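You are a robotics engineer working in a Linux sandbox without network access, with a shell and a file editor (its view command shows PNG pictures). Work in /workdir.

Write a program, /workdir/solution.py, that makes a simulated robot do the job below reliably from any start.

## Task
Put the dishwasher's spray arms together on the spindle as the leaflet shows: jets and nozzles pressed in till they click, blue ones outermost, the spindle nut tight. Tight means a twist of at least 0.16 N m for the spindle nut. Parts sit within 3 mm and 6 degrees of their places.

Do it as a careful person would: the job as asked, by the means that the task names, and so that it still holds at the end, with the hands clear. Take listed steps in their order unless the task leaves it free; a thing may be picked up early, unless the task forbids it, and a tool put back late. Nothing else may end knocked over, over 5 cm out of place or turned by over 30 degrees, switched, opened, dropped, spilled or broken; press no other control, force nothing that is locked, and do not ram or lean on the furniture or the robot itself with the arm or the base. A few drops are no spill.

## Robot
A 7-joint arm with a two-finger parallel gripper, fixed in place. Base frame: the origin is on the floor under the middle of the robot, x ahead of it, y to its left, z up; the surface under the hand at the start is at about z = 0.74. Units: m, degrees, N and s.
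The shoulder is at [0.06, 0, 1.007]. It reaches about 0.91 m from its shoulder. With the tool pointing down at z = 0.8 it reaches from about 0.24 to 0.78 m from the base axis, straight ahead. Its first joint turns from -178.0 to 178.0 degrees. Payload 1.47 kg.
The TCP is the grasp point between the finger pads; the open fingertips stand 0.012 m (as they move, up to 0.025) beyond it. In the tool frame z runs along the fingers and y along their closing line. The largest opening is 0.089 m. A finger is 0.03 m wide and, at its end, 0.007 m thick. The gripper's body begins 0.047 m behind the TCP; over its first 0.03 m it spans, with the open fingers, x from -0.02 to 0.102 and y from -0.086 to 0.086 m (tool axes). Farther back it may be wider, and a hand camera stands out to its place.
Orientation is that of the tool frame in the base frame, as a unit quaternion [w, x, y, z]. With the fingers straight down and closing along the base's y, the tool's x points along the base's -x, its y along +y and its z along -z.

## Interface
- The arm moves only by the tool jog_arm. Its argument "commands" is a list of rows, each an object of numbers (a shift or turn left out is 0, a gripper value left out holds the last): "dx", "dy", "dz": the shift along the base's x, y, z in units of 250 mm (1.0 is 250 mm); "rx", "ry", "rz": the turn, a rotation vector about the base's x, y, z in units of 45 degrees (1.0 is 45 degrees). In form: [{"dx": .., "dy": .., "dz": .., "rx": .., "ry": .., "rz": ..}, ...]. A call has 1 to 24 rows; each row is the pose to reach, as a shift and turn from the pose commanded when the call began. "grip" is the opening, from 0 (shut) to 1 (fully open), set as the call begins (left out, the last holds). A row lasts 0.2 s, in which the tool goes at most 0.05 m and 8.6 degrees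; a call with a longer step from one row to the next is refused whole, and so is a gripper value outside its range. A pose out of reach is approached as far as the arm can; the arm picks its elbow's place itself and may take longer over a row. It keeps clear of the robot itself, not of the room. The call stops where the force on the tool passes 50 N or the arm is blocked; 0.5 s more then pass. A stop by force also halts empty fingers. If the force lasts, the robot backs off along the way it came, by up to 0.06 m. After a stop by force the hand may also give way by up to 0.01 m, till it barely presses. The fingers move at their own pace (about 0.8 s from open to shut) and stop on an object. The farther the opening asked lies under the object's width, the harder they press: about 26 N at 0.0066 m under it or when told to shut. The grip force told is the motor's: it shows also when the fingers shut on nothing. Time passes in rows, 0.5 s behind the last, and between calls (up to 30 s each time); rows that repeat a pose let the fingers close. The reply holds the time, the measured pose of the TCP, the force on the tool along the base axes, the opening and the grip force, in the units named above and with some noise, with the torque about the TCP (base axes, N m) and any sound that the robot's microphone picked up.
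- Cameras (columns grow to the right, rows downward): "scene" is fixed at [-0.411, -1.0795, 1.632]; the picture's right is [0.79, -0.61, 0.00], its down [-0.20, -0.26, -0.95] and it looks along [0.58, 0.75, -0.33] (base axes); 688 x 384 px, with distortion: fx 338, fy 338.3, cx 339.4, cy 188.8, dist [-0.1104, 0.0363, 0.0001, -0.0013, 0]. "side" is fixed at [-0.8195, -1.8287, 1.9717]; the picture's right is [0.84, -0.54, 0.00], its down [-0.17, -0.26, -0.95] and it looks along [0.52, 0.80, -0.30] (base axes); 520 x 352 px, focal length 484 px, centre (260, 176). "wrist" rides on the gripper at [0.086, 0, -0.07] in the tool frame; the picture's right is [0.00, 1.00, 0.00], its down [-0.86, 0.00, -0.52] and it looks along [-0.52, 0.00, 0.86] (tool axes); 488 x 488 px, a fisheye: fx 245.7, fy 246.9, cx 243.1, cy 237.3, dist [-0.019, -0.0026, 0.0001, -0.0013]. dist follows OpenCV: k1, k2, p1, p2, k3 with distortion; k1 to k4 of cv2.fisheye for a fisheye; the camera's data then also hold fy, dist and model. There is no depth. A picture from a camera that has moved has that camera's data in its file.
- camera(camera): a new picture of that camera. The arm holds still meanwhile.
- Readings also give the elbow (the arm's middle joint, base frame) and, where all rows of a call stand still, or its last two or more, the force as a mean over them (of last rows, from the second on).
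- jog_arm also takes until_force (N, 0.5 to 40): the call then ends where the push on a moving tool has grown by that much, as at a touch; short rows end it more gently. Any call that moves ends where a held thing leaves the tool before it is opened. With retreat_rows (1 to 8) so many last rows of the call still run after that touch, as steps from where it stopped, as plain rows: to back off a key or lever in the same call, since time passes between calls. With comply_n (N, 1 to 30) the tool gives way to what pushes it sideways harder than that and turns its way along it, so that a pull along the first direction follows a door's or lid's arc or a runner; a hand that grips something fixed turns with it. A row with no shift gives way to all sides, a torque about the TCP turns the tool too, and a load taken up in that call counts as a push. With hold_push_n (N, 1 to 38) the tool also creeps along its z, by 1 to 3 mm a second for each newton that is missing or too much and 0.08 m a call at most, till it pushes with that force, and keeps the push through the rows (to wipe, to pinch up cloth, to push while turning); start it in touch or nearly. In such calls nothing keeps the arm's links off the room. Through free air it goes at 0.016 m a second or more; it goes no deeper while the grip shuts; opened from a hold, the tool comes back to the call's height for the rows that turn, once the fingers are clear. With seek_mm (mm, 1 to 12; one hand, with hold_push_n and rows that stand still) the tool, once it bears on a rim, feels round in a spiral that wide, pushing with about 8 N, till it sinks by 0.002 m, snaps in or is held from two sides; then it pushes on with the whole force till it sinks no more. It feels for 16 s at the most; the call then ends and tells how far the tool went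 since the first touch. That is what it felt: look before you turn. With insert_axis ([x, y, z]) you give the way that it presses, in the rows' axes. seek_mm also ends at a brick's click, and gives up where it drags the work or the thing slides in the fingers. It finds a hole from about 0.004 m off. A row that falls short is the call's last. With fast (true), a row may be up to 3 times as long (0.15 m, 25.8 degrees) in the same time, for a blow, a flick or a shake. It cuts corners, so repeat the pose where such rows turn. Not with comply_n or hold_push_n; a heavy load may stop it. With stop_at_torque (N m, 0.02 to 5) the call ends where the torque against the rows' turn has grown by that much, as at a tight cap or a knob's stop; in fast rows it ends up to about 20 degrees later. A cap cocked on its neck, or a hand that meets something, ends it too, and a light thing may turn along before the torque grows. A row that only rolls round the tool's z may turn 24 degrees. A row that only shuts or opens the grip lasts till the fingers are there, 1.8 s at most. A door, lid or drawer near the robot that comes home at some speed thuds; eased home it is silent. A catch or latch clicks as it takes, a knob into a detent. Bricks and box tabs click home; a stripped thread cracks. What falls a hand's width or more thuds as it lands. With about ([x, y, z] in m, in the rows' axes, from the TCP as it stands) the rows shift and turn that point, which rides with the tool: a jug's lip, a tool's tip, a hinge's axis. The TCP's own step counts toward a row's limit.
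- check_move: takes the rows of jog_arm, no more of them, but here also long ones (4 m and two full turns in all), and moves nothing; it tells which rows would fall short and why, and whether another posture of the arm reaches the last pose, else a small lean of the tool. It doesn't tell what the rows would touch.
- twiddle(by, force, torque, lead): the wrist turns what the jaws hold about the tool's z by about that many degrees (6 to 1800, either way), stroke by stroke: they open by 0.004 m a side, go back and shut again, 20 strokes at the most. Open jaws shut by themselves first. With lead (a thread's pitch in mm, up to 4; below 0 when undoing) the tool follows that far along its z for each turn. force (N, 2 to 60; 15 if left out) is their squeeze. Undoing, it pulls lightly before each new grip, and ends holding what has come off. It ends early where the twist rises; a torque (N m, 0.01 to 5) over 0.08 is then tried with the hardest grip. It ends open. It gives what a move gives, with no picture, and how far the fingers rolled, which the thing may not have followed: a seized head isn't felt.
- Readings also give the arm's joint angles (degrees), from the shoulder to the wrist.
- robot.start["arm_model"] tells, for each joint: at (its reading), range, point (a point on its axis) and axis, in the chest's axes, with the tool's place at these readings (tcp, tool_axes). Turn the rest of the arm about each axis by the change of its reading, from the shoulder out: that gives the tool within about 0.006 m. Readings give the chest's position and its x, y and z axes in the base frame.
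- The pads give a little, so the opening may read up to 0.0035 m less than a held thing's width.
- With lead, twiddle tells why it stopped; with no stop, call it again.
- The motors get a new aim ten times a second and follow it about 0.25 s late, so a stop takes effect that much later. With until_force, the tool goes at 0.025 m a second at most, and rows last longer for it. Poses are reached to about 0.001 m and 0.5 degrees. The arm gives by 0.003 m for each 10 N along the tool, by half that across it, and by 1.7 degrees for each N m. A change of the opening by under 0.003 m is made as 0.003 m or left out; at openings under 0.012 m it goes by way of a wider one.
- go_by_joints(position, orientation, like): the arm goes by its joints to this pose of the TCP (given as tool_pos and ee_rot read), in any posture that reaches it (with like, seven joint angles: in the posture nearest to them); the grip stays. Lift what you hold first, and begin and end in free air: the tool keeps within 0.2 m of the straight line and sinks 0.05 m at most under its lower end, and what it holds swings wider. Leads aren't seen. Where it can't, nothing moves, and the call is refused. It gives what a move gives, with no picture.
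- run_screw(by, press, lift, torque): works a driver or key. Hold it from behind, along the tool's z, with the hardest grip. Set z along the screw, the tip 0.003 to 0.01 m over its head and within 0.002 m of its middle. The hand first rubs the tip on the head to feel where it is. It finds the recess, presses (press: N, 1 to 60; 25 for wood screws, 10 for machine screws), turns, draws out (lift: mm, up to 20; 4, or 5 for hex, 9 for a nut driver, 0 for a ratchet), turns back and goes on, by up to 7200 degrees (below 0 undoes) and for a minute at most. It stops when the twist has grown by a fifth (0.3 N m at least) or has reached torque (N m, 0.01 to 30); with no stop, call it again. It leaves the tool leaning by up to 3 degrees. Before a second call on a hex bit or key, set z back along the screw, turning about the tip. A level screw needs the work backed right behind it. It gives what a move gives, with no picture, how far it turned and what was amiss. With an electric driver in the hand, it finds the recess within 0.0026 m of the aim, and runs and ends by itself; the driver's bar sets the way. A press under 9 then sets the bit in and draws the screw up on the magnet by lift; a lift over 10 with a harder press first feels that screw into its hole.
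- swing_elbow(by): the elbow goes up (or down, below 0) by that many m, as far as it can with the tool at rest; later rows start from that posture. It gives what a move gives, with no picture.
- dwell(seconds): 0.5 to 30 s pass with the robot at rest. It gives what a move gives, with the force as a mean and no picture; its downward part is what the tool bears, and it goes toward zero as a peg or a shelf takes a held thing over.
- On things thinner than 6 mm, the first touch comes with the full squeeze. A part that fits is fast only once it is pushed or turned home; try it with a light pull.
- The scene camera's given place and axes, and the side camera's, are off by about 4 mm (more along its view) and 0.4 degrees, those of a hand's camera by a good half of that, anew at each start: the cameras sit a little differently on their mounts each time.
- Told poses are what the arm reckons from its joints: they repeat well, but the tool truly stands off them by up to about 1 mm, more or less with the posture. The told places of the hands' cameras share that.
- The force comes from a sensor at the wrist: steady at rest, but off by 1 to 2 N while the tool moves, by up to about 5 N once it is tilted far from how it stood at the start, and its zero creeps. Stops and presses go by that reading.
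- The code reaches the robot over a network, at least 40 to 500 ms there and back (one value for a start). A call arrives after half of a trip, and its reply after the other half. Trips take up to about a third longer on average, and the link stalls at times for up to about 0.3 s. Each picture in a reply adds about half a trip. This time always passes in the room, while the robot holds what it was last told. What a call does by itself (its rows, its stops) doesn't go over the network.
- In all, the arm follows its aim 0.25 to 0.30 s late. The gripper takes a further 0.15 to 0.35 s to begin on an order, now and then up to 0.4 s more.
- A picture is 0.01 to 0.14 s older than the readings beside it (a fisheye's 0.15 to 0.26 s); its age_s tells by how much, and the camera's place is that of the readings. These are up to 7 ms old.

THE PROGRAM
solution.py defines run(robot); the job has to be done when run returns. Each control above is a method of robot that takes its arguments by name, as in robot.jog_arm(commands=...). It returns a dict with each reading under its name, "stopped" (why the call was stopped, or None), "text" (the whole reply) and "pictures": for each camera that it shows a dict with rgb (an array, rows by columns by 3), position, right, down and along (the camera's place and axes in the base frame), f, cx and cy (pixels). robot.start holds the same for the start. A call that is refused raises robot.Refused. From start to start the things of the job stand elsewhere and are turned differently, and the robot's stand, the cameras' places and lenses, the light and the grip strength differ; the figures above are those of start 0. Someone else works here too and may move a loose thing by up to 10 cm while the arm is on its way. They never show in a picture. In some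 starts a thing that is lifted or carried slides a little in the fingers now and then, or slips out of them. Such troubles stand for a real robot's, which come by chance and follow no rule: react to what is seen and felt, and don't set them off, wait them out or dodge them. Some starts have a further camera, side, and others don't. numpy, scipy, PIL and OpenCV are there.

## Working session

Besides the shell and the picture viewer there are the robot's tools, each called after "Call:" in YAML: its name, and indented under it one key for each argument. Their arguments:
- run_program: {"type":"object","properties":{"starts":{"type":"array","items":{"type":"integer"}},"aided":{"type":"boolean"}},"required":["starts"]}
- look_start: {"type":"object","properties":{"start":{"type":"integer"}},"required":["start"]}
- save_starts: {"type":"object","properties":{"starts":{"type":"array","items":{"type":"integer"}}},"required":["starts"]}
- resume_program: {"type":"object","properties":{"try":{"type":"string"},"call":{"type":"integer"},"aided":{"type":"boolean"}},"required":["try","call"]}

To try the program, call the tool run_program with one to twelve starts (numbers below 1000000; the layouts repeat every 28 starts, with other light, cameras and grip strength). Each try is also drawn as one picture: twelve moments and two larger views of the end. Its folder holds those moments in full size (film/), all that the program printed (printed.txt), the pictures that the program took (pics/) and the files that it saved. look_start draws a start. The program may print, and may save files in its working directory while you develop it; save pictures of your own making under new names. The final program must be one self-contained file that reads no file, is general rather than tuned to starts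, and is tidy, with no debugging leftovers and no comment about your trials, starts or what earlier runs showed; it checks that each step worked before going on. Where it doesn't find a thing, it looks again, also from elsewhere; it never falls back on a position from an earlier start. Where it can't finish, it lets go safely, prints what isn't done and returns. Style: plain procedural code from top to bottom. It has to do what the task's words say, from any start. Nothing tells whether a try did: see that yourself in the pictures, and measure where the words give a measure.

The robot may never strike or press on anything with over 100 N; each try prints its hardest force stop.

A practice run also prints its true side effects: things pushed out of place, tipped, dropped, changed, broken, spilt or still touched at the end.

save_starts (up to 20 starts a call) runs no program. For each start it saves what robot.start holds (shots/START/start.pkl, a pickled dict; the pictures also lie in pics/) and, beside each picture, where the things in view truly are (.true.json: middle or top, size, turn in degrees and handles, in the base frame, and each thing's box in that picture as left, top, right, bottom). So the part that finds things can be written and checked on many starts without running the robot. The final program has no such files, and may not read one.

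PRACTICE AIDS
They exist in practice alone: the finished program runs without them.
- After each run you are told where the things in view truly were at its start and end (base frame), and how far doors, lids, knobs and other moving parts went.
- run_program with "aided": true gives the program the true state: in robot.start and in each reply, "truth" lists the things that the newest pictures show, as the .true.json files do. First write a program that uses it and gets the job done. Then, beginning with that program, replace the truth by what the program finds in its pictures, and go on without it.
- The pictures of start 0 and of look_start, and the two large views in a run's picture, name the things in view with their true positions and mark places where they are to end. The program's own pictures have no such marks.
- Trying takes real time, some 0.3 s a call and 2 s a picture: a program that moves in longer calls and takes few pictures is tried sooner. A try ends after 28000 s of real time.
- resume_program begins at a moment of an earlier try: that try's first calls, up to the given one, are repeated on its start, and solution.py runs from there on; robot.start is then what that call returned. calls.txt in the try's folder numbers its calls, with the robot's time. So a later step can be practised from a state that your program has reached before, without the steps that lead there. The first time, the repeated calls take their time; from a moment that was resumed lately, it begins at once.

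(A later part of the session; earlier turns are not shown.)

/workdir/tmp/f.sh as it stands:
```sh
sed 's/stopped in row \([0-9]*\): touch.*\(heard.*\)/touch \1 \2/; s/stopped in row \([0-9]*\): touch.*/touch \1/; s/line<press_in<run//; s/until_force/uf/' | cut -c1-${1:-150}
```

Call:
run_program:
  starts: [77,82,105,110,40,45,47,48,50,52,56,57]
  aided: true

```text
start 77: the program ran to its end; ended at 1147 s after 484 calls; force stops 0; side effects: none; picture: runs/035_start77/film.png
truly, at the start (base frame, m): bearing ring middle [0.445, -0.389, 0.745], turned -172.0 degrees; wide wash arm middle [0.514, -0.191, 0.752], turned -91.0 degrees; spacer sleeve middle [0.627, -0.358, 0.752], turned 150.0 degrees; narrow rinse arm middle [0.74, -0.12, 0.749], turned -88.0 degrees; blue drive jet middle [0.511, 0.193, 0.749], turned -36.0 degrees; grey wash jet middle [0.59, -0.007, 0.749], turned -163.0 degrees; grey wash jet middle [0.465, 0.041, 0.749], turned 96.0 degrees; grey wash jet middle [0.507, 0.141, 0.749], turned 53.0 degrees; blue drive jet middle [0.644, 0.258, 0.749], turned 100.0 degrees; brass rinse nozzle middle [0.419, -0.121, 0.747], turned 177.0 degrees; brass rinse nozzle middle [0.578, -0.108, 0.747], turned 93.0 degrees; brass rinse nozzle middle [0.66, -0.02, 0.747], turned -101.0 degrees; brass rinse nozzle middle [0.67, 0.051, 0.747], turned 67.0 degrees; spindle nut middle [0.589, -0.269, 0.749], turned -137.0 degrees
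truly, at the end (base frame, m): bearing ring middle [0.651, -0.155, 0.78], turned -140.0 degrees; wide wash arm middle [0.65, -0.155, 0.797], turned -90.0 degrees; spacer sleeve middle [0.65, -0.155, 0.821], turned -178.0 degrees; narrow rinse arm middle [0.65, -0.155, 0.842], turned -120.0 degrees; blue drive jet middle [0.65, -0.005, 0.805], turned 151.0 degrees; grey wash jet middle [0.65, -0.255, 0.805], turned -173.0 degrees; grey wash jet middle [0.65, -0.055, 0.805], turned -179.0 degrees; grey wash jet middle [0.65, -0.105, 0.805], turned 178.0 degrees; blue drive jet middle [0.65, -0.305, 0.805], turned -121.0 degrees; brass rinse nozzle middle [0.62, -0.207, 0.849], turned 148.0 degrees; brass rinse nozzle middle [0.588, -0.263, 0.849], turned -144.0 degrees; brass rinse nozzle middle [0.713, -0.046, 0.849], turned -114.0 degrees; brass rinse nozzle middle [0.68, -0.103, 0.849], turned 130.0 degrees; spindle nut middle [0.65, -0.155, 0.861], turned -99.0 degrees; red knob middle [0.55, 0.335, 0.754], turned -90.0 degrees
wide arm: stopped in row 1: the held thing left the tool; the commanded pose is now the measured one

start 82: the program ran to its end; ended at 1082 s after 487 calls; force stops 0; side effects: none; picture: runs/035_start82/film.png
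truly, at the start (base frame, m): bearing ring middle [0.553, -0.237, 0.745], turned 21.0 degrees; wide wash arm middle [0.449, -0.273, 0.752], turned 99.0 degrees; spacer sleeve middle [0.618, -0.354, 0.752], turned -9.0 degrees; narrow rinse arm middle [0.79, -0.056, 0.749], turned -90.0 degrees; blue drive jet middle [0.429, -0.009, 0.749], turned 9.0 degrees; grey wash jet middle [0.628, -0.29, 0.749], turned -52.0 degrees; grey wash jet middle [0.342, -0.01, 0.749], turned 0.0 degrees; grey wash jet middle [0.846, 0.091, 0.749], turned 163.0 degrees; grey wash jet middle [0.62, 0.208, 0.749], turned -81.0 degrees; blue drive jet middle [0.704, -0.086, 0.749], turned -88.0 degrees; brass rinse nozzle middle [0.544, -0.119, 0.747], turned 158.0 degrees; brass rinse nozzle middle [0.597, -0.101, 0.747], turned 140.0 degrees; brass rinse nozzle middle [0.596, -0.017, 0.748], turned -5.0 degrees; brass rinse nozzle middle [0.534, -0.185, 0.747], turned 166.0 degrees; spindle nut middle [0.608, -0.593, 0.749], turned 106.0 degrees
truly, at the end (base frame, m): wide wash arm middle [0.65, -0.205, 0.797], turned 90.0 degrees; spacer sleeve middle [0.65, -0.205, 0.821], turned 61.0 degrees; narrow rinse arm middle [0.65, -0.206, 0.842], turned -120.0 degrees; blue drive jet middle [0.65, -0.055, 0.805], turned -171.0 degrees; grey wash jet middle [0.65, -0.155, 0.805], turned -170.0 degrees; grey wash jet middle [0.65, -0.105, 0.805], turned -152.0 degrees; grey wash jet middle [0.65, -0.305, 0.805], turned -151.0 degrees; blue drive jet middle [0.65, -0.355, 0.805], turned 167.0 degrees; brass rinse nozzle middle [0.62, -0.258, 0.849], turned 141.0 degrees; brass rinse nozzle middle [0.68, -0.154, 0.849], turned 106.0 degrees; brass rinse nozzle middle [0.587, -0.314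, 0.849], turned -38.0 degrees; brass rinse nozzle middle [0.712, -0.097, 0.849], turned 113.0 degrees; spindle nut middle [0.65, -0.205, 0.861], turned 126.0 degrees; red knob middle [0.55, 0.285, 0.754], turned -90.0 degrees

start 105: the program ran to its end; ended at 1112 s after 495 calls; force stops 0; side effects: none; picture: runs/035_start105/film.png
truly, at the start (base frame, m): bearing ring middle [0.445, -0.389, 0.745], turned -172.0 degrees; wide wash arm middle [0.514, -0.191, 0.752], turned -91.0 degrees; spacer sleeve middle [0.627, -0.358, 0.752], turned 150.0 degrees; narrow rinse arm middle [0.74, -0.12, 0.749], turned -88.0 degrees; blue drive jet middle [0.511, 0.193, 0.749], turned -36.0 degrees; grey wash jet middle [0.59, -0.007, 0.749], turned -163.0 degrees; grey wash jet middle [0.465, 0.041, 0.749], turned 96.0 degrees; grey wash jet middle [0.796, 0.191, 0.749], turned 43.0 degrees; grey wash jet middle [0.507, 0.141, 0.749], turned 53.0 degrees; blue drive jet middle [0.644, 0.258, 0.749], turned 100.0 degrees; brass rinse nozzle middle [0.419, -0.121, 0.747], turned 177.0 degrees; brass rinse nozzle middle [0.578, -0.108, 0.747], turned 93.0 degrees; brass rinse nozzle middle [0.66, -0.02, 0.747], turned -101.0 degrees; brass rinse nozzle middle [0.67, 0.051, 0.747], turned 67.0 degrees; spindle nut middle [0.589, -0.269, 0.749], turned -137.0 degrees
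truly, at the end (base frame, m): bearing ring middle [0.65, -0.156, 0.78], turned -138.0 degrees; wide wash arm middle [0.65, -0.155, 0.797], turned -90.0 degrees; spacer sleeve middle [0.65, -0.155, 0.821], turned -179.0 degrees; narrow rinse arm middle [0.65, -0.155, 0.842], turned -120.0 degrees; blue drive jet middle [0.649, -0.005, 0.805], turned 166.0 degrees; grey wash jet middle [0.649, -0.055, 0.805], turned 176.0 degrees; grey wash jet middle [0.651, -0.255, 0.805], turned -84.0 degrees; grey wash jet middle [0.649, -0.105, 0.805], turned -173.0 degrees; blue drive jet middle [0.651, -0.305, 0.805], turned -129.0 degrees; brass rinse nozzle middle [0.712, -0.046, 0.849], turned 99.0 degrees; brass rinse nozzle middle [0.588, -0.263, 0.849], turned -134.0 degrees; brass rinse nozzle middle [0.621, -0.207, 0.849], turned 133.0 degrees; brass rinse nozzle middle [0.68, -0.102, 0.849], turned 135.0 degrees; spindle nut middle [0.65, -0.155, 0.861], turned -104.0 degrees; red knob middle [0.55, 0.335, 0.754], turned -90.0 degrees

start 110: the program ran to its end; ended at 1304 s after 650 calls; force stops 0; side effects: none; picture: runs/035_start110/film.png
truly, at the start (base frame, m): bearing ring middle [0.553, -0.237, 0.745], turned 21.0 degrees; wide wash arm middle [0.449, -0.273, 0.752], turned 99.0 degrees; spacer sleeve middle [0.618, -0.354, 0.752], turned -9.0 degrees; narrow rinse arm middle [0.79, -0.056, 0.749], turned -90.0 degrees; blue drive jet middle [0.429, -0.009, 0.749], turned 9.0 degrees; grey wash jet middle [0.628, -0.29, 0.749], turned -52.0 degrees; grey wash jet middle [0.342, -0.01, 0.749], turned 0.0 degrees; grey wash jet middle [0.846, 0.091, 0.749], turned 163.0 degrees; grey wash jet middle [0.62, 0.208, 0.749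], turned -81.0 degrees; brass rinse nozzle middle [0.544, -0.119, 0.747], turned 158.0 degrees; brass rinse nozzle middle [0.597, -0.101, 0.747], turned 140.0 degrees; brass rinse nozzle middle [0.596, -0.017, 0.748], turned -5.0 degrees; brass rinse nozzle middle [0.534, -0.185, 0.747], turned 166.0 degrees; spindle nut middle [0.608, -0.593, 0.749], turned 106.0 degrees; red knob middle [0.55, 0.285, 0.754], turned -90.0 degrees; lock collar middle [0.55, 0.365, 0.749], turned -90.0 degrees
truly, at the end (base frame, m): bearing ring middle [0.651, -0.205, 0.78], turned 46.0 degrees; wide wash arm middle [0.65, -0.205, 0.797], turned 90.0 degrees; spacer sleeve middle [0.651, -0.205, 0.821], turned 63.0 degrees; narrow rinse arm middle [0.65, -0.205, 0.842], turned -120.0 degrees; blue drive jet middle [0.65, -0.055, 0.805], turned -173.0 degrees; grey wash jet middle [0.65, -0.155, 0.805], turned -154.0 degrees; grey wash jet middle [0.65, -0.305, 0.805], turned 166.0 degrees; grey wash jet middle [0.65, -0.105, 0.805], turned -111.0 degrees; blue drive jet middle [0.65, -0.355, 0.805], turned -173.0 degrees; brass rinse nozzle middle [0.62, -0.257, 0.849], turned 136.0 degrees; brass rinse nozzle middle [0.68, -0.153, 0.849], turned 168.0 degrees; brass rinse nozzle middle [0.588, -0.313, 0.849], turned -173.0 degrees; brass rinse nozzle middle [0.712, -0.096, 0.849], turned 85.0 degrees; spindle nut middle [0.65, -0.205, 0.861], turned 119.0 degrees; red knob middle [0.55, 0.285, 0.754], turned -90.0 degrees
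grey jet: the grey jet is no longer where it was
grey jet: the wide arm could not be taken
grey jet: stopped in row 4: the held thing left the tool; the commanded pose is now the measured one
nozzle: the held thing left the tool; the commanded pose is now the measured one
nozzle: the hand cannot get at the nozzle

start 40: the program ran to its end; ended at 1146 s after 494 calls; force stops 0; side effects: none; picture: runs/035_start40/film.png
truly, at the start (base frame, m): bearing ring middle [0.455, -0.332, 0.745], turned -78.0 degrees; wide wash arm middle [0.535, -0.105, 0.752], turned -90.0 degrees; spacer sleeve middle [0.53, -0.448, 0.752], turned -62.0 degrees; narrow rinse arm middle [0.646, -0.351, 0.749], turned 92.0 degrees; grey wash jet middle [0.701, 0.072, 0.749], turned -143.0 degrees; grey wash jet middle [0.411, -0.062, 0.749], turned 61.0 degrees; grey wash jet middle [0.692, -0.156, 0.749], turned 74.0 degrees; blue drive jet middle [0.472, -0.173, 0.749], turned 95.0 degrees; brass rinse nozzle middle [0.699, -0.213, 0.747], turned -30.0 degrees; brass rinse nozzle middle [0.614, 0.011, 0.747], turned -175.0 degrees; brass rinse nozzle middle [0.668, 0.257, 0.747], turned 178.0 degrees; brass rinse nozzle middle [0.449, 0.153, 0.747], turned 139.0 degrees; spindle nut middle [0.59, -0.187, 0.749], turned 82.0 degrees
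truly, at the end (base frame, m): bearing ring middle [0.651, -0.105, 0.78], turned -27.0 degrees; wide wash arm middle [0.65, -0.105, 0.797], turned -90.0 degrees; spacer sleeve middle [0.651, -0.105, 0.821], turned -27.0 degrees; narrow rinse arm middle [0.65, -0.105, 0.842], turned 60.0 degrees; blue drive jet middle [0.649, 0.045, 0.805], turned -145.0 degrees; grey wash jet middle [0.65, -0.005, 0.805], turned -165.0 degrees; grey wash jet middle [0.651, -0.205, 0.805], turned -158.0 degrees; grey wash jet middle [0.65, -0.055, 0.805], turned -136.0 degrees; blue drive jet middle [0.651, -0.255, 0.805], turned -140.0 degrees; brass rinse nozzle middle [0.621, -0.157, 0.849], turned 152.0 degrees; brass rinse nozzle middle [0.712, 0.004, 0.849], turned 114.0 degrees; brass rinse nozzle middle [0.588, -0.213, 0.849], turned -110.0 degrees; brass rinse nozzle middle [0.68, -0.052, 0.849], turned 145.0 degrees; spindle nut middle [0.65, -0.105, 0.861], turned 87.0 degrees
wide arm: stopped in row 1: the held thing left the tool; the commanded pose is now the measured one

start 45: the program ran to its end; ended at 1138 s after 495 calls; force stops 0; side effects: none; picture: runs/035_start45/film.png
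truly, at the start (base frame, m): bearing ring middle [0.547, -0.215, 0.745], turned -31.0 degrees; wide wash arm middle [0.438, -0.026, 0.752], turned 179.0 degrees; spacer sleeve middle [0.459, -0.101, 0.752], turned -118.0 degrees; narrow rinse arm middle [0.723, -0.112, 0.749], turned 65.0 degrees; blue drive jet middle [0.592, -0.088, 0.749], turned 104.0 degrees; grey wash jet middle [0.608, 0.268, 0.749], turned -22.0 degrees; grey wash jet middle [0.651, 0.281, 0.749], turned 108.0 degrees; grey wash jet middle [0.52, 0.041, 0.749], turned -69.0 degrees; blue drive jet middle [0.527, -0.157, 0.749], turned 25.0 degrees; brass rinse nozzle middle [0.592, 0.068, 0.747], turned -84.0 degrees; brass rinse nozzle middle [0.585, 0.234, 0.747], turned -1.0 degrees; spindle nut middle [0.571, -0.391, 0.749], turned -153.0 degrees; red knob middle [0.55, 0.385, 0.754], turned -90.0 degrees; lock collar middle [0.55, 0.465, 0.749], turned -90.0 degrees; portion ring middle [0.64, 0.385, 0.746], turned -90.0 degrees; portion ring middle [0.64, 0.465, 0.746], turned -90.0 degrees
truly, at the end (base frame, m): bearing ring middle [0.651, -0.105, 0.78], turned 19.0 degrees; wide wash arm middle [0.65, -0.105, 0.797], turned -90.0 degrees; spacer sleeve middle [0.651, -0.105, 0.821], turned 12.0 degrees; narrow rinse arm middle [0.65, -0.104, 0.842], turned 61.0 degrees; blue drive jet middle [0.65, -0.255, 0.805], turned -157.0 degrees; grey wash jet middle [0.65, -0.205, 0.805], turned -172.0 degrees; grey wash jet middle [0.65, -0.005, 0.805], turned -166.0 degrees; grey wash jet middle [0.65, -0.055, 0.805], turned -168.0 degrees; blue drive jet middle [0.65, 0.045, 0.805], turned -161.0 degrees; brass rinse nozzle middle [0.679, -0.052, 0.849], turned 158.0 degrees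; brass rinse nozzle middle [0.621, -0.157, 0.849], turned 135.0 degrees; brass rinse nozzle middle [0.589, -0.213, 0.849], turned -141.0 degrees; brass rinse nozzle middle [0.711, 0.005, 0.849], turned -40.0 degrees; spindle nut middle [0.65, -0.105, 0.861], turned -123.0 degrees
wide arm: the grey jet is no longer where it was
spacer: the held thing left the tool; the commanded pose is now the measured one

start 47: the program ran to its end; ended at 1135 s after 478 calls; force stops 0; side effects: none; picture: runs/035_start47/film.png
truly, at the start (base frame, m): bearing ring middle [0.771, -0.288, 0.745], turned -25.0 degrees; wide wash arm middle [0.533, -0.077, 0.752], turned -90.0 degrees; spacer sleeve middle [0.689, -0.192, 0.752], turned 170.0 degrees; narrow rinse arm middle [0.775, 0.012, 0.749], turned -95.0 degrees; blue drive jet middle [0.558, 0.201, 0.749], turned -173.0 degrees; grey wash jet middle [0.424, 0.041, 0.749], turned 27.0 degrees; grey wash jet middle [0.719, 0.095, 0.749], turned 156.0 degrees; grey wash jet middle [0.794, 0.26, 0.749], turned 47.0 degrees; grey wash jet middle [0.549, 0.142, 0.749], turned -117.0 degrees; blue drive jet middle [0.58, 0.084, 0.749], turned -37.0 degrees; brass rinse nozzle middle [0.421, 0.14, 0.747], turned 46.0 degrees; brass rinse nozzle middle [0.737, 0.373, 0.747], turned -17.0 degrees; brass rinse nozzle middle [0.642, 0.121, 0.747], turned 60.0 degrees; brass rinse nozzle middle [0.385, 0.093, 0.747], turned -45.0 degrees; spindle nut middle [0.659, -0.118, 0.749], turned 91.0 degrees
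truly, at the end (base frame, m): bearing ring middle [0.65, -0.006, 0.78], turned 36.0 degrees; wide wash arm middle [0.65, -0.005, 0.797], turned -90.0 degrees; spacer sleeve middle [0.65, -0.005, 0.821], turned -175.0 degrees; narrow rinse arm middle [0.65, -0.006, 0.842], turned -120.0 degrees; blue drive jet middle [0.651, 0.145, 0.805], turned -179.0 degrees; grey wash jet middle [0.65, -0.055, 0.805], turned 168.0 degrees; grey wash jet middle [0.651, 0.095, 0.805], turned -157.0 degrees; grey wash jet middle [0.65, -0.105, 0.805], turned 145.0 degrees; grey wash jet middle [0.65, 0.045, 0.805], turned 166.0 degrees; blue drive jet middle [0.65, -0.155, 0.805], turned -103.0 degrees; brass rinse nozzle middle [0.62, -0.058, 0.849], turned 129.0 degrees; brass rinse nozzle middle [0.588, -0.115, 0.849], turned -88.0 degrees; brass rinse nozzle middle [0.679, 0.046, 0.849], turned 171.0 degrees; brass rinse nozzle middle [0.712, 0.103, 0.849], turned 114.0 degrees; spindle nut middle [0.65, -0.005, 0.861], turned 106.0 degrees

start 48: the program ran to its end; ended at 1094 s after 526 calls; force stops 0; side effects: none; picture: runs/035_start48/film.png
truly, at the start (base frame, m): bearing ring middle [0.683, -0.37, 0.745], turned -170.0 degrees; wide wash arm middle [0.443, -0.178, 0.752], turned 57.0 degrees; spacer sleeve middle [0.651, -0.27, 0.752], turned -109.0 degrees; narrow rinse arm middle [0.75, -0.014, 0.749], turned -81.0 degrees; blue drive jet middle [0.396, 0.084, 0.749], turned 138.0 degrees; grey wash jet middle [0.603, 0.119, 0.749], turned 82.0 degrees; grey wash jet middle [0.451, 0.214, 0.749], turned -51.0 degrees; grey wash jet middle [0.681, 0.151, 0.749], turned -104.0 degrees; grey wash jet middle [0.542, 0.049, 0.749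], turned 95.0 degrees; blue drive jet middle [0.709, 0.39, 0.749], turned -69.0 degrees; brass rinse nozzle middle [0.588, 0.052, 0.747], turned 179.0 degrees; brass rinse nozzle middle [0.516, 0.25, 0.747], turned 161.0 degrees; brass rinse nozzle middle [0.526, 0.111, 0.747], turned 162.0 degrees; brass rinse nozzle middle [0.761, 0.376, 0.747], turned 70.0 degrees; spindle nut middle [0.637, -0.089, 0.749], turned 137.0 degrees; red knob middle [0.55, 0.485, 0.754], turned -90.0 degrees
truly, at the end (base frame, m): bearing ring middle [0.651, -0.005, 0.78], turned -109.0 degrees; wide wash arm middle [0.65, -0.005, 0.797], turned 89.0 degrees; spacer sleeve middle [0.65, -0.005, 0.821], turned -79.0 degrees; narrow rinse arm middle [0.65, -0.005, 0.842], turned -120.0 degrees; blue drive jet middle [0.651, 0.145, 0.805], turned 161.0 degrees; grey wash jet middle [0.649, -0.105, 0.805], turned -159.0 degrees; grey wash jet middle [0.65, 0.045, 0.805], turned 178.0 degrees; grey wash jet middle [0.65, 0.095, 0.805], turned -132.0 degrees; grey wash jet middle [0.649, -0.055, 0.805], turned -170.0 degrees; blue drive jet middle [0.648, -0.155, 0.805], turned -169.0 degrees; brass rinse nozzle middle [0.713, 0.103, 0.849], turned 137.0 degrees; brass rinse nozzle middle [0.62, -0.057, 0.849], turned 143.0 degrees; brass rinse nozzle middle [0.68, 0.047, 0.849], turned 137.0 degrees; brass rinse nozzle middle [0.587, -0.113, 0.849], turned -66.0 degrees; spindle nut middle [0.65, -0.005, 0.861], turned 136.0 degrees

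start 50: the program ran to its end; ended at 1184 s after 590 calls; force stops 0; side effects: none; picture: runs/035_start50/film.png
truly, at the start (base frame, m): bearing ring middle [0.464, -0.217, 0.745], turned -53.0 degrees; wide wash arm middle [0.536, -0.09, 0.752], turned -91.0 degrees; spacer sleeve middle [0.645, -0.283, 0.752], turned 1.0 degrees; narrow rinse arm middle [0.721, -0.164, 0.749], turned -92.0 degrees; blue drive jet middle [0.465, -0.057, 0.749], turned 93.0 degrees; grey wash jet middle [0.526, 0.256, 0.749], turned -8.0 degrees; grey wash jet middle [0.679, 0.265, 0.749], turned 162.0 degrees; blue drive jet middle [0.653, 0.037, 0.749], turned 159.0 degrees; brass rinse nozzle middle [0.426, 0.161, 0.747], turned -142.0 degrees; brass rinse nozzle middle [0.481, -0.133, 0.747], turned -86.0 degrees; brass rinse nozzle middle [0.673, -0.013, 0.747], turned -136.0 degrees; brass rinse nozzle middle [0.395, -0.084, 0.747], turned -150.0 degrees; spindle nut middle [0.645, -0.354, 0.749], turned 140.0 degrees; red knob middle [0.55, 0.385, 0.754], turned -90.0 degrees
truly, at the end (base frame, m): bearing ring middle [0.65, -0.106, 0.78], turned 0.0 degrees; wide wash arm middle [0.65, -0.105, 0.797], turned -89.0 degrees; spacer sleeve middle [0.65, -0.105, 0.821], turned 21.0 degrees; narrow rinse arm middle [0.65, -0.105, 0.842], turned -119.0 degrees; blue drive jet middle [0.648, 0.045, 0.805], turned -152.0 degrees; grey wash jet middle [0.649, -0.005, 0.805], turned -165.0 degrees; grey wash jet middle [0.649, -0.055, 0.805], turned 154.0 degrees; grey wash jet middle [0.651, -0.205, 0.805], turned -140.0 degrees; blue drive jet middle [0.651, -0.255, 0.805], turned -103.0 degrees; brass rinse nozzle middle [0.621, -0.158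, 0.849], turned 121.0 degrees; brass rinse nozzle middle [0.679, -0.053, 0.849], turned 160.0 degrees; brass rinse nozzle middle [0.589, -0.215, 0.849], turned -94.0 degrees; brass rinse nozzle middle [0.711, 0.004, 0.849], turned 104.0 degrees; spindle nut middle [0.65, -0.105, 0.861], turned 162.0 degrees

start 52: the program ran to its end; ended at 980 s after 414 calls; force stops 0; side effects: none; picture: runs/035_start52/film.png
truly, at the start (base frame, m): bearing ring middle [0.467, -0.416, 0.745], turned -154.0 degrees; wide wash arm middle [0.429, -0.262, 0.752], turned -5.0 degrees; spacer sleeve middle [0.426, -0.18, 0.752], turned -12.0 degrees; narrow rinse arm middle [0.719, -0.217, 0.749], turned -115.0 degrees; blue drive jet middle [0.651, -0.003, 0.749], turned 39.0 degrees; grey wash jet middle [0.536, -0.156, 0.749], turned -30.0 degrees; grey wash jet middle [0.418, -0.086, 0.749], turned -94.0 degrees; grey wash jet middle [0.473, 0.185, 0.749], turned -126.0 degrees; grey wash jet middle [0.725, 0.007, 0.749], turned -125.0 degrees; blue drive jet middle [0.604, -0.068, 0.749], turned 28.0 degrees; brass rinse nozzle middle [0.42, -0.031, 0.747], turned -131.0 degrees; brass rinse nozzle middle [0.554, -0.101, 0.747], turned 22.0 degrees; brass rinse nozzle middle [0.443, 0.086, 0.747], turned -100.0 degrees; spindle nut middle [0.717, -0.412, 0.749], turned -24.0 degrees
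truly, at the end (base frame, m): bearing ring middle [0.65, -0.155, 0.78], turned -121.0 degrees; wide wash arm middle [0.65, -0.155, 0.797], turned 90.0 degrees; spacer sleeve middle [0.65, -0.155, 0.821], turned 3.0 degrees; narrow rinse arm middle [0.65, -0.155, 0.842], turned -120.0 degrees; blue drive jet middle [0.651, -0.005, 0.805], turned -138.0 degrees; grey wash jet middle [0.65, -0.055, 0.805], turned 159.0 degrees; grey wash jet middle [0.65, -0.105, 0.805], turned 155.0 degrees; grey wash jet middle [0.65, -0.255, 0.805], turned -148.0 degrees; blue drive jet middle [0.65, -0.305, 0.805], turned -174.0 degrees; brass rinse nozzle middle [0.587, -0.263, 0.848], turned -112.0 degrees; brass rinse nozzle middle [0.713, -0.046, 0.849], turned 101.0 degrees; brass rinse nozzle middle [0.68, -0.103, 0.849], turned 142.0 degrees; brass rinse nozzle middle [0.62, -0.207, 0.849], turned 117.0 degrees; spindle nut middle [0.65, -0.155, 0.861], turned 8.0 degrees; red knob middle [0.55, 0.335, 0.754], turned -90.0 degrees

start 56: the program ran to its end; ended at 1160 s after 524 calls; force stops 0; side effects: none; picture: runs/035_start56/film.png
truly, at the start (base frame, m): bearing ring middle [0.459, -0.454, 0.745], turned 16.0 degrees; wide wash arm middle [0.519, -0.226, 0.752], turned -89.0 degrees; spacer sleeve middle [0.407, -0.228, 0.752], turned 156.0 degrees; narrow rinse arm middle [0.717, -0.284, 0.749], turned -93.0 degrees; blue drive jet middle [0.664, -0.11, 0.749], turned -27.0 degrees; grey wash jet middle [0.583, -0.058, 0.749], turned -177.0 degrees; grey wash jet middle [0.664, 0.171, 0.749], turned 47.0 degrees; grey wash jet middle [0.445, 0.002, 0.749], turned 37.0 degrees; blue drive jet middle [0.775, -0.266, 0.749],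 turned -157.0 degrees; brass rinse nozzle middle [0.623, -0.298, 0.747], turned -172.0 degrees; brass rinse nozzle middle [0.591, 0.185, 0.747], turned -63.0 degrees; brass rinse nozzle middle [0.578, -0.003, 0.747], turned 42.0 degrees; spindle nut middle [0.631, -0.366, 0.749], turned 73.0 degrees
truly, at the end (base frame, m): bearing ring middle [0.651, -0.205, 0.78], turned 43.0 degrees; wide wash arm middle [0.65, -0.205, 0.797], turned -90.0 degrees; spacer sleeve middle [0.65, -0.205, 0.821], turned 169.0 degrees; narrow rinse arm middle [0.65, -0.205, 0.842], turned -120.0 degrees; blue drive jet middle [0.65, -0.055, 0.805], turned -172.0 degrees; grey wash jet middle [0.65, -0.155, 0.805], turned -58.0 degrees; grey wash jet middle [0.65, -0.105, 0.805], turned -175.0 degrees; grey wash jet middle [0.65, -0.305, 0.805], turned -129.0 degrees; blue drive jet middle [0.65, -0.355, 0.805], turned -109.0 degrees; brass rinse nozzle middle [0.712, -0.096, 0.849], turned 63.0 degrees; brass rinse nozzle middle [0.588, -0.313, 0.849], turned -149.0 degrees; brass rinse nozzle middle [0.621, -0.257, 0.849], turned 144.0 degrees; brass rinse nozzle middle [0.68, -0.153, 0.849], turned 137.0 degrees; spindle nut middle [0.65, -0.205, 0.861], turned 103.0 degrees; red knob middle [0.55, 0.285, 0.754], turned -90.0 degrees
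grey jet: the grey jet is no longer where it was

start 57: the program ran to its end; ended at 1199 s after 456 calls; force stops 0; side effects: none; picture: runs/035_start57/film.png
truly, at the start (base frame, m): bearing ring middle [0.615, -0.239, 0.745], turned 102.0 degrees; wide wash arm middle [0.554, -0.107, 0.752], turned -90.0 degrees; spacer sleeve middle [0.451, -0.312, 0.752], turned 120.0 degrees; narrow rinse arm middle [0.744, -0.064, 0.749], turned -91.0 degrees; blue drive jet middle [0.702, 0.237, 0.749], turned 64.0 degrees; grey wash jet middle [0.423, -0.158, 0.749], turned 38.0 degrees; grey wash jet middle [0.444, 0.153, 0.749], turned 21.0 degrees; grey wash jet middle [0.634, -0.027, 0.749], turned -162.0 degrees; blue drive jet middle [0.474, -0.127, 0.749], turned -88.0 degrees; brass rinse nozzle middle [0.7, 0.288, 0.747], turned 13.0 degrees; brass rinse nozzle middle [0.503, 0.078, 0.747], turned -175.0 degrees; brass rinse nozzle middle [0.632, 0.032, 0.747], turned 59.0 degrees; brass rinse nozzle middle [0.426, 0.074, 0.747], turned -83.0 degrees; spindle nut middle [0.727, -0.35, 0.749], turned 41.0 degrees
truly, at the end (base frame, m): bearing ring middle [0.65, -0.106, 0.78], turned 139.0 degrees; wide wash arm middle [0.65, -0.105, 0.797], turned -90.0 degrees; spacer sleeve middle [0.651, -0.105, 0.821], turned 155.0 degrees; narrow rinse arm middle [0.65, -0.105, 0.842], turned -119.0 degrees; blue drive jet middle [0.65, -0.255, 0.805], turned -103.0 degrees; grey wash jet middle [0.65, -0.005, 0.805], turned -167.0 degrees; grey wash jet middle [0.65, -0.205, 0.805], turned -3.0 degrees; grey wash jet middle [0.65, -0.055, 0.805], turned 174.0 degrees; blue drive jet middle [0.651, 0.045, 0.805], turned 168.0 degrees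; brass rinse nozzle middle [0.589, -0.214, 0.849], turned -108.0 degrees; brass rinse nozzle middle [0.68, -0.052, 0.849], turned 146.0 degrees; brass rinse nozzle middle [0.621, -0.157, 0.849], turned 132.0 degrees; brass rinse nozzle middle [0.711, 0.005, 0.849], turned 106.0 degrees; spindle nut middle [0.65, -0.105, 0.861], turned 63.0 degrees
```

```bash
cd /workdir; for r in 77 40; do n=$(grep -n "PRINT" runs/035_start$r/log.txt | head -1 | cut -d: -f1); sed -n "$((n-12)),$((n+4))p" runs/035_start$r/log.txt | grep -v PIC | tmp/f.sh 200; grep "TAKE" runs/035_start$r/log.txt | head -8; echo; done; grep -n "PRINT\|TAKE\|STEP" runs/035_start110/log.txt | cut -c1-140 | head -70
```

```text
44 108s line<take<move_aside  [661.4 -15.3 800.9] e[ 0.  -0.2 -0.1] F[0.0, -0.3, -0.1] w29.7  
45 111s line<take<move_aside {'uf': 5} [661.7 -15.3 766.5] e[ 0.3 -0.2  0.5] F[0.1, -0.1, -0.1] w29.7  
    beside 0.66 [0.12 0.24 0.53] 0.47
47 113s grip<take<move_aside  [661.6 -15.3 766.2] e[ 0.2 -0.2  0.2] F[0.1, -0.2, 0.0] w14.7  
48 116s line<take<move_aside {'uf': 15} [661.3 -14.9 826. ] e[-0.1  0.2  0. ] F[0.1, -0.2, -0.2] w14.7  
49 120s by_joints<travel<lay_down  [439.7 -30.5 800.6] e[-0.2  0.1 -0.2] F[0.1, -0.5, 0.0] w8.8   q[ 28.   2. -33. 147.   2.  31. -96.]
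    held nozzle [0.15 0.15 0.15 0.17 0.2  0.13 0.15 0.17 0.2  0.21 0.27 0.23 0.18 0.15 0.16 0.09 0.15 0.1  0.12 0.12] [-0.05  0.63 -0.05] [-0.    0.17  0.69] at [-6.2   0.63 18.2 ] [99.99  1.2  -0.  ]
    true-est (tool) [ 92.9 -14.3  34.7] tilt true 87 est 89.9
51 121s line<lay_down<move_aside {'uf': 5} [439.8 -30.6 800.7] e[-0.1 -0.  36.9] F[0.1, -0.2, 0.0] w0.0 stopped in row 1: the held thing left the tool; the commanded pose is now the measured one 
    PRINT wide arm: stopped in row 1: the held thing left the tool; the commanded pose is now the measured one
52 123s free_hand<run<run {'seconds': 1} [439.7 -30.6 800.7] e F[0.2, -0.2, 0.1] w0.0  
53 125s line<free_hand<run  [439.8 -30.7 831.2] e[ 0.1 -0.1  0.5] F[0.2, -0.2, -0.2] w0.0  
54 127s grip<scan<take_stock  [439.7 -30.7 831.1] e[ 0.  -0.1  0.4] F[0.2, -0.2, -0.2] w88.9  
55 129s by_joints<travel<scan  [ 615.7 -420.6  940.3] e[-0.7 -0.6 -0.4] F[0.5, -0.1, -0.1] w88.9   q[-33.  39. -10.  70.  18.  61. -48.]
    TAKE ring [ 445.51 -389.64  744.94] axis [0. 0. 1.] tool [ 0.62  0.   -0.79] total 3.47 False
    TAKE nozzle [661.76 -20.51 747.51] axis [ 0.2   0.98 -0.01] tool [ 0.  0. -1.] total 0.00 False
    TAKE nut [ 590.1  -269.85  748.84] axis [0. 0. 1.] tool [ 0.  0. -1.] total 0.09 False
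    TAKE nut [ 590.12 -269.73  749.03] axis [0. 0. 1.] tool [ 0.  0. -1.] total 0.04 False
    TAKE nozzle [672.42  50.79 747.44] axis [-0.43 -0.9  -0.01] tool [-0. -0. -1.] total 0.69 False
    TAKE wide arm [ 515.42 -191.59  739.86] axis [0. 0. 1.] tool [-0.01 -0.42 -0.91] total 0.61 False
    TAKE grey jet [509.04 141.17 748.9 ] axis [-0.6  -0.8  -0.01] tool [ 0.05  0.07 -1.  ] total 6.67 False
    TAKE grey jet [465.8   41.05 748.88] axis [ 0.11 -0.99 -0.02] tool [-0.01  0.09 -1.  ] total 2.17 False

    TAKE narrow arm [ 647.78 -351.31  740.32] axis [0. 0. 1.] tool [-0.  0. -1.] total 0.08 False
40 92s grip<take<move_aside  [ 648.2 -107.6  834.3] e[ 0.1  0.3 -0.5] F[-0.3, -0.1, 0.0] w37.9  
41 93s line<travel<take  [ 648.  -107.7  940.1] e[-0.2 -0.1  0.1] F[-0.3, -0.2, -0.2] w37.9  
42 95s by_joints<travel<take  [ 648.  -352.2  825.7] e[ 0.2 -0.9 -0.1] F[-0.4, -0.2, -0.1] w37.9   q[ -23.   54.  -14.   61.   12.   67. -129.]
    arm again 0.87
44 97s line<take<move_aside  [ 646.3 -350.6  800.7] e[-0.1  0.3 -0.1] F[0.0, -0.1, -0.3] w37.9  
45 99s line<take<move_aside {'uf': 5} [ 646.6 -350.8  766.2] e[0.2 0.1 0.4] F[-0.3, -0.2, -0.1] w37.9  
    beside 0.77 [-0.16 -0.11 -0.17] 0.00
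47 101s grip<take<move_aside  [ 646.7 -350.8  766.5] e[0.3 0.1 0.7] F[-0.1, -0.4, 0.2] w24.0  
48 103s line<take<move_aside {'uf': 15} [ 646.7 -350.9  792. ] e[  0.3   0.  -33.8] F[-0.3, -0.1, 0.1] w0.0 stopped in row 1: the held thing left the tool; the commanded pose is now the measured one 
    PRINT wide arm: stopped in row 1: the held thing left the tool; the commanded pose is now the measured one
49 104s free_hand<run<run {'seconds': 1} [ 647.  -351.4  791.8] e F[-0.5, -0.2, -0.2] w0.0  
50 106s line<free_hand<run  [ 646.9 -350.7  822.3] e[-0.1  0.7  0.5] F[-0.5, -0.1, -0.1] w0.0  
51 108s grip<scan<take_stock  [ 647.  -350.5  822.1] e[0.  0.9 0.3] F[-0.5, -0.1, 0.0] w88.8  
52 110s by_joints<travel<scan  [ 616.4 -404.7  940.9] e[-0.3  0.   0.2] F[-0.1, -0.3, 0.2] w88.8   q[-31.  37. -12.  74.  19.  59. -48.]
    TAKE ring [ 456.75 -331.63  744.85] axis [0. 0. 1.] tool [ 0.62  0.   -0.79] total 3.22 False
    TAKE narrow arm [ 647.78 -351.31  740.32] axis [0. 0. 1.] tool [-0.  0. -1.] total 0.08 False
    TAKE narrow arm [ 648.87 -350.93  740.56] axis [0. 0. 1.] tool [-0.  0. -1.] total 0.08 False
    TAKE grey jet [ 693.85 -155.19  749.02] axis [-0.25 -0.97 -0.01] tool [ 0.17 -0.04 -0.98] total 2.53 False
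    TAKE blue jet [689.73  24.97 749.05] axis [-0.31 -0.95 -0.  ] tool [-0.08  0.03 -1.  ] total 0.02 False
    TAKE nut [ 592.26 -186.61  748.82] axis [0. 0. 1.] tool [ 0.  0. -1.] total 0.02 False
    TAKE nozzle [ 697.87 -212.69  747.42] axis [-0.82 -0.58 -0.01] tool [-0. -0. -1.] total 0.05 False
    TAKE nozzle [615.57  11.12 747.45] axis [ 0.96  0.28 -0.01] tool [ 0.  0. -1.] total 0.01 False

46:    STEP ('ring', None, None)
47:    TAKE ring [ 553.5  -237.47  745.05] axis [0. 0. 1.] tool [ 0.62  0.   -0.79] total 3.22 False
68:    STEP ('wide arm', None, None)
69:    TAKE grey jet [ 629.   -289.58  748.91] axis [-0.63  0.78 -0.01] tool [-0.  0. -1.] total 0.70 False
88:    TAKE nozzle [ 598.48 -100.86  747.39] axis [ 0.8  -0.6  -0.03] tool [ 0. -0. -1.] total 0.01 False
106:    TAKE wide arm [ 450.15 -273.05  739.83] axis [0. 0. 1.] tool [ 0.06 -0.42 -0.91] total 1.60 False
128:    STEP ('grey jet', 'wide arm', array([0.05, 0.  , 0.02]))
129:    TAKE grey jet [ 383.37 -324.14  748.96] axis [-0.51  0.86 -0.01] tool [ 0.04 -0.08 -1.  ] total 4.94 False
161:    STEP ('grey jet', 'wide arm', array([-0.05,  0.  ,  0.02]))
162:    TAKE grey jet [621.31 207.49 748.88] axis [-0.15  0.99 -0.  ] tool [-0.  0. -1.] total 2.45 False
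176:    PRINT grey jet: the grey jet is no longer where it was
214:    STEP ('grey jet', 'wide arm', array([-0.05,  0.  ,  0.02]))
215:    TAKE grey jet [342.92 -10.37 748.79] axis [-1.   -0.   -0.02] tool [-0. -0. -1.] total 4.74 False
241:    STEP ('grey jet', 'wide arm', array([0.1 , 0.  , 0.02]))
242:    TAKE grey jet [701.24 171.96 748.85] axis [-0.91 -0.42 -0.01] tool [ 0.08  0.04 -1.  ] total 3.74 False
358:    STEP ('grey jet', 'wide arm', array([-0.1 ,  0.  ,  0.02]))
359:    TAKE grey jet [845.89  91.41 748.93] axis [ 0.95 -0.3  -0.  ] tool [ 0.4  -0.13 -0.91] total 0.76 False
383:    PRINT grey jet: the wide arm could not be taken
386:    PRINT grey jet: stopped in row 4: the held thing left the tool; the commanded pose is now the measured one
426:    STEP ('grey jet', 'wide arm', array([-0.1 ,  0.  ,  0.02]))
427:    TAKE grey jet [480.95 158.27 748.95] axis [ 1.   -0.01 -0.  ] tool [ 0. -0. -1.] total 1.44 False
453:    STEP ('blue jet', 'wide arm', array([0.15, 0.  , 0.02]))
454:    TAKE blue jet [430.57  -9.09 748.86] axis [-0.5   0.87 -0.02] tool [-0.  0. -1.] total 2.88 False
485:    STEP ('blue jet', 'wide arm', array([-0.15,  0.  ,  0.02]))
486:    TAKE blue jet [704.63 -86.2  748.97] axis [-0.07  1.   -0.01] tool [-0.21 -0.01 -0.98] total 7.02 False
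522:    STEP ('spacer', None, None)
535:    TAKE spacer [ 617.94 -354.49  751.89] axis [0. 0. 1.] tool [ 0.09 -0.   -1.  ] total 0.69 False
561:    STEP ('narrow arm', None, None)
562:    TAKE narrow arm [790.69 -56.77 740.01] axis [0. 0. 1.] tool [ 0.21 -0.   -0.98] total 7.33 False
586:    STEP ('nozzle', 'narrow arm', array([0.06, 0.  , 0.01]))
587:    TAKE nozzle [497.39 -48.14 747.65] axis [ 0.83 -0.55 -0.01] tool [ 0. -0. -1.] total 2.55 False
625:    STEP ('nozzle', 'narrow arm', array([-0.06,  0.  ,  0.01]))
626:    TAKE nozzle [ 543.98 -119.52  747.39] axis [0.91 0.42 0.  ] tool [-0.04  0.09 -0.99] total 8.12 False
663:    STEP ('nozzle', 'narrow arm', array([0.12, 0.  , 0.01]))
664:    TAKE nozzle [ 534.11 -185.14  747.42] axis [ 0.97 -0.23  0.02] tool [-0.  0. -1.] total 1.31 False
683:    TAKE nozzle [ 500.23 -144.85  747.97] axis [ 1.  0. -0.] tool [ 0.  0. -1.] total 0.68 False
724:    STEP ('nozzle', 'narrow arm', array([-0.12,  0.  ,  0.01]))
725:    TAKE nozzle [597.1  -16.99 747.81] axis [ 0.11  0.99 -0.02] tool [-0.05 -0.42 -0.91] total 1.95 False
739:    PRINT nozzle: the held thing left the tool; the commanded pose is now the measured one
767:    STEP ('nozzle', 'narrow arm', array([-0.12,  0.  ,  0.01]))
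768:    TAKE nozzle [575.58 116.37 747.59] axis [ 0.68 -0.73 -0.01] tool [ 0.  0. -1.] total 0.53 True
786:    PRINT nozzle: the hand cannot get at the nozzle
818:    STEP ('nozzle', 'narrow arm', array([-0.12,  0.  ,  0.01]))
819:    TAKE nozzle [480.54 160.84 747.51] axis [ 0.01 -1.    0.01] tool [ 0. -0. -1.] total 0.81 False
859:    STEP ('nut', None, None)
871:    TAKE nut [ 609.3  -593.59  748.97] axis [0. 0. 1.] tool [ 0.11 -0.41 -0.91] total 1.98 False
888:    TAKE nut [ 420.31 -425.57  753.16] axis [0. 0. 1.] tool [ 0.  0. -1.] total 0.18 False
```

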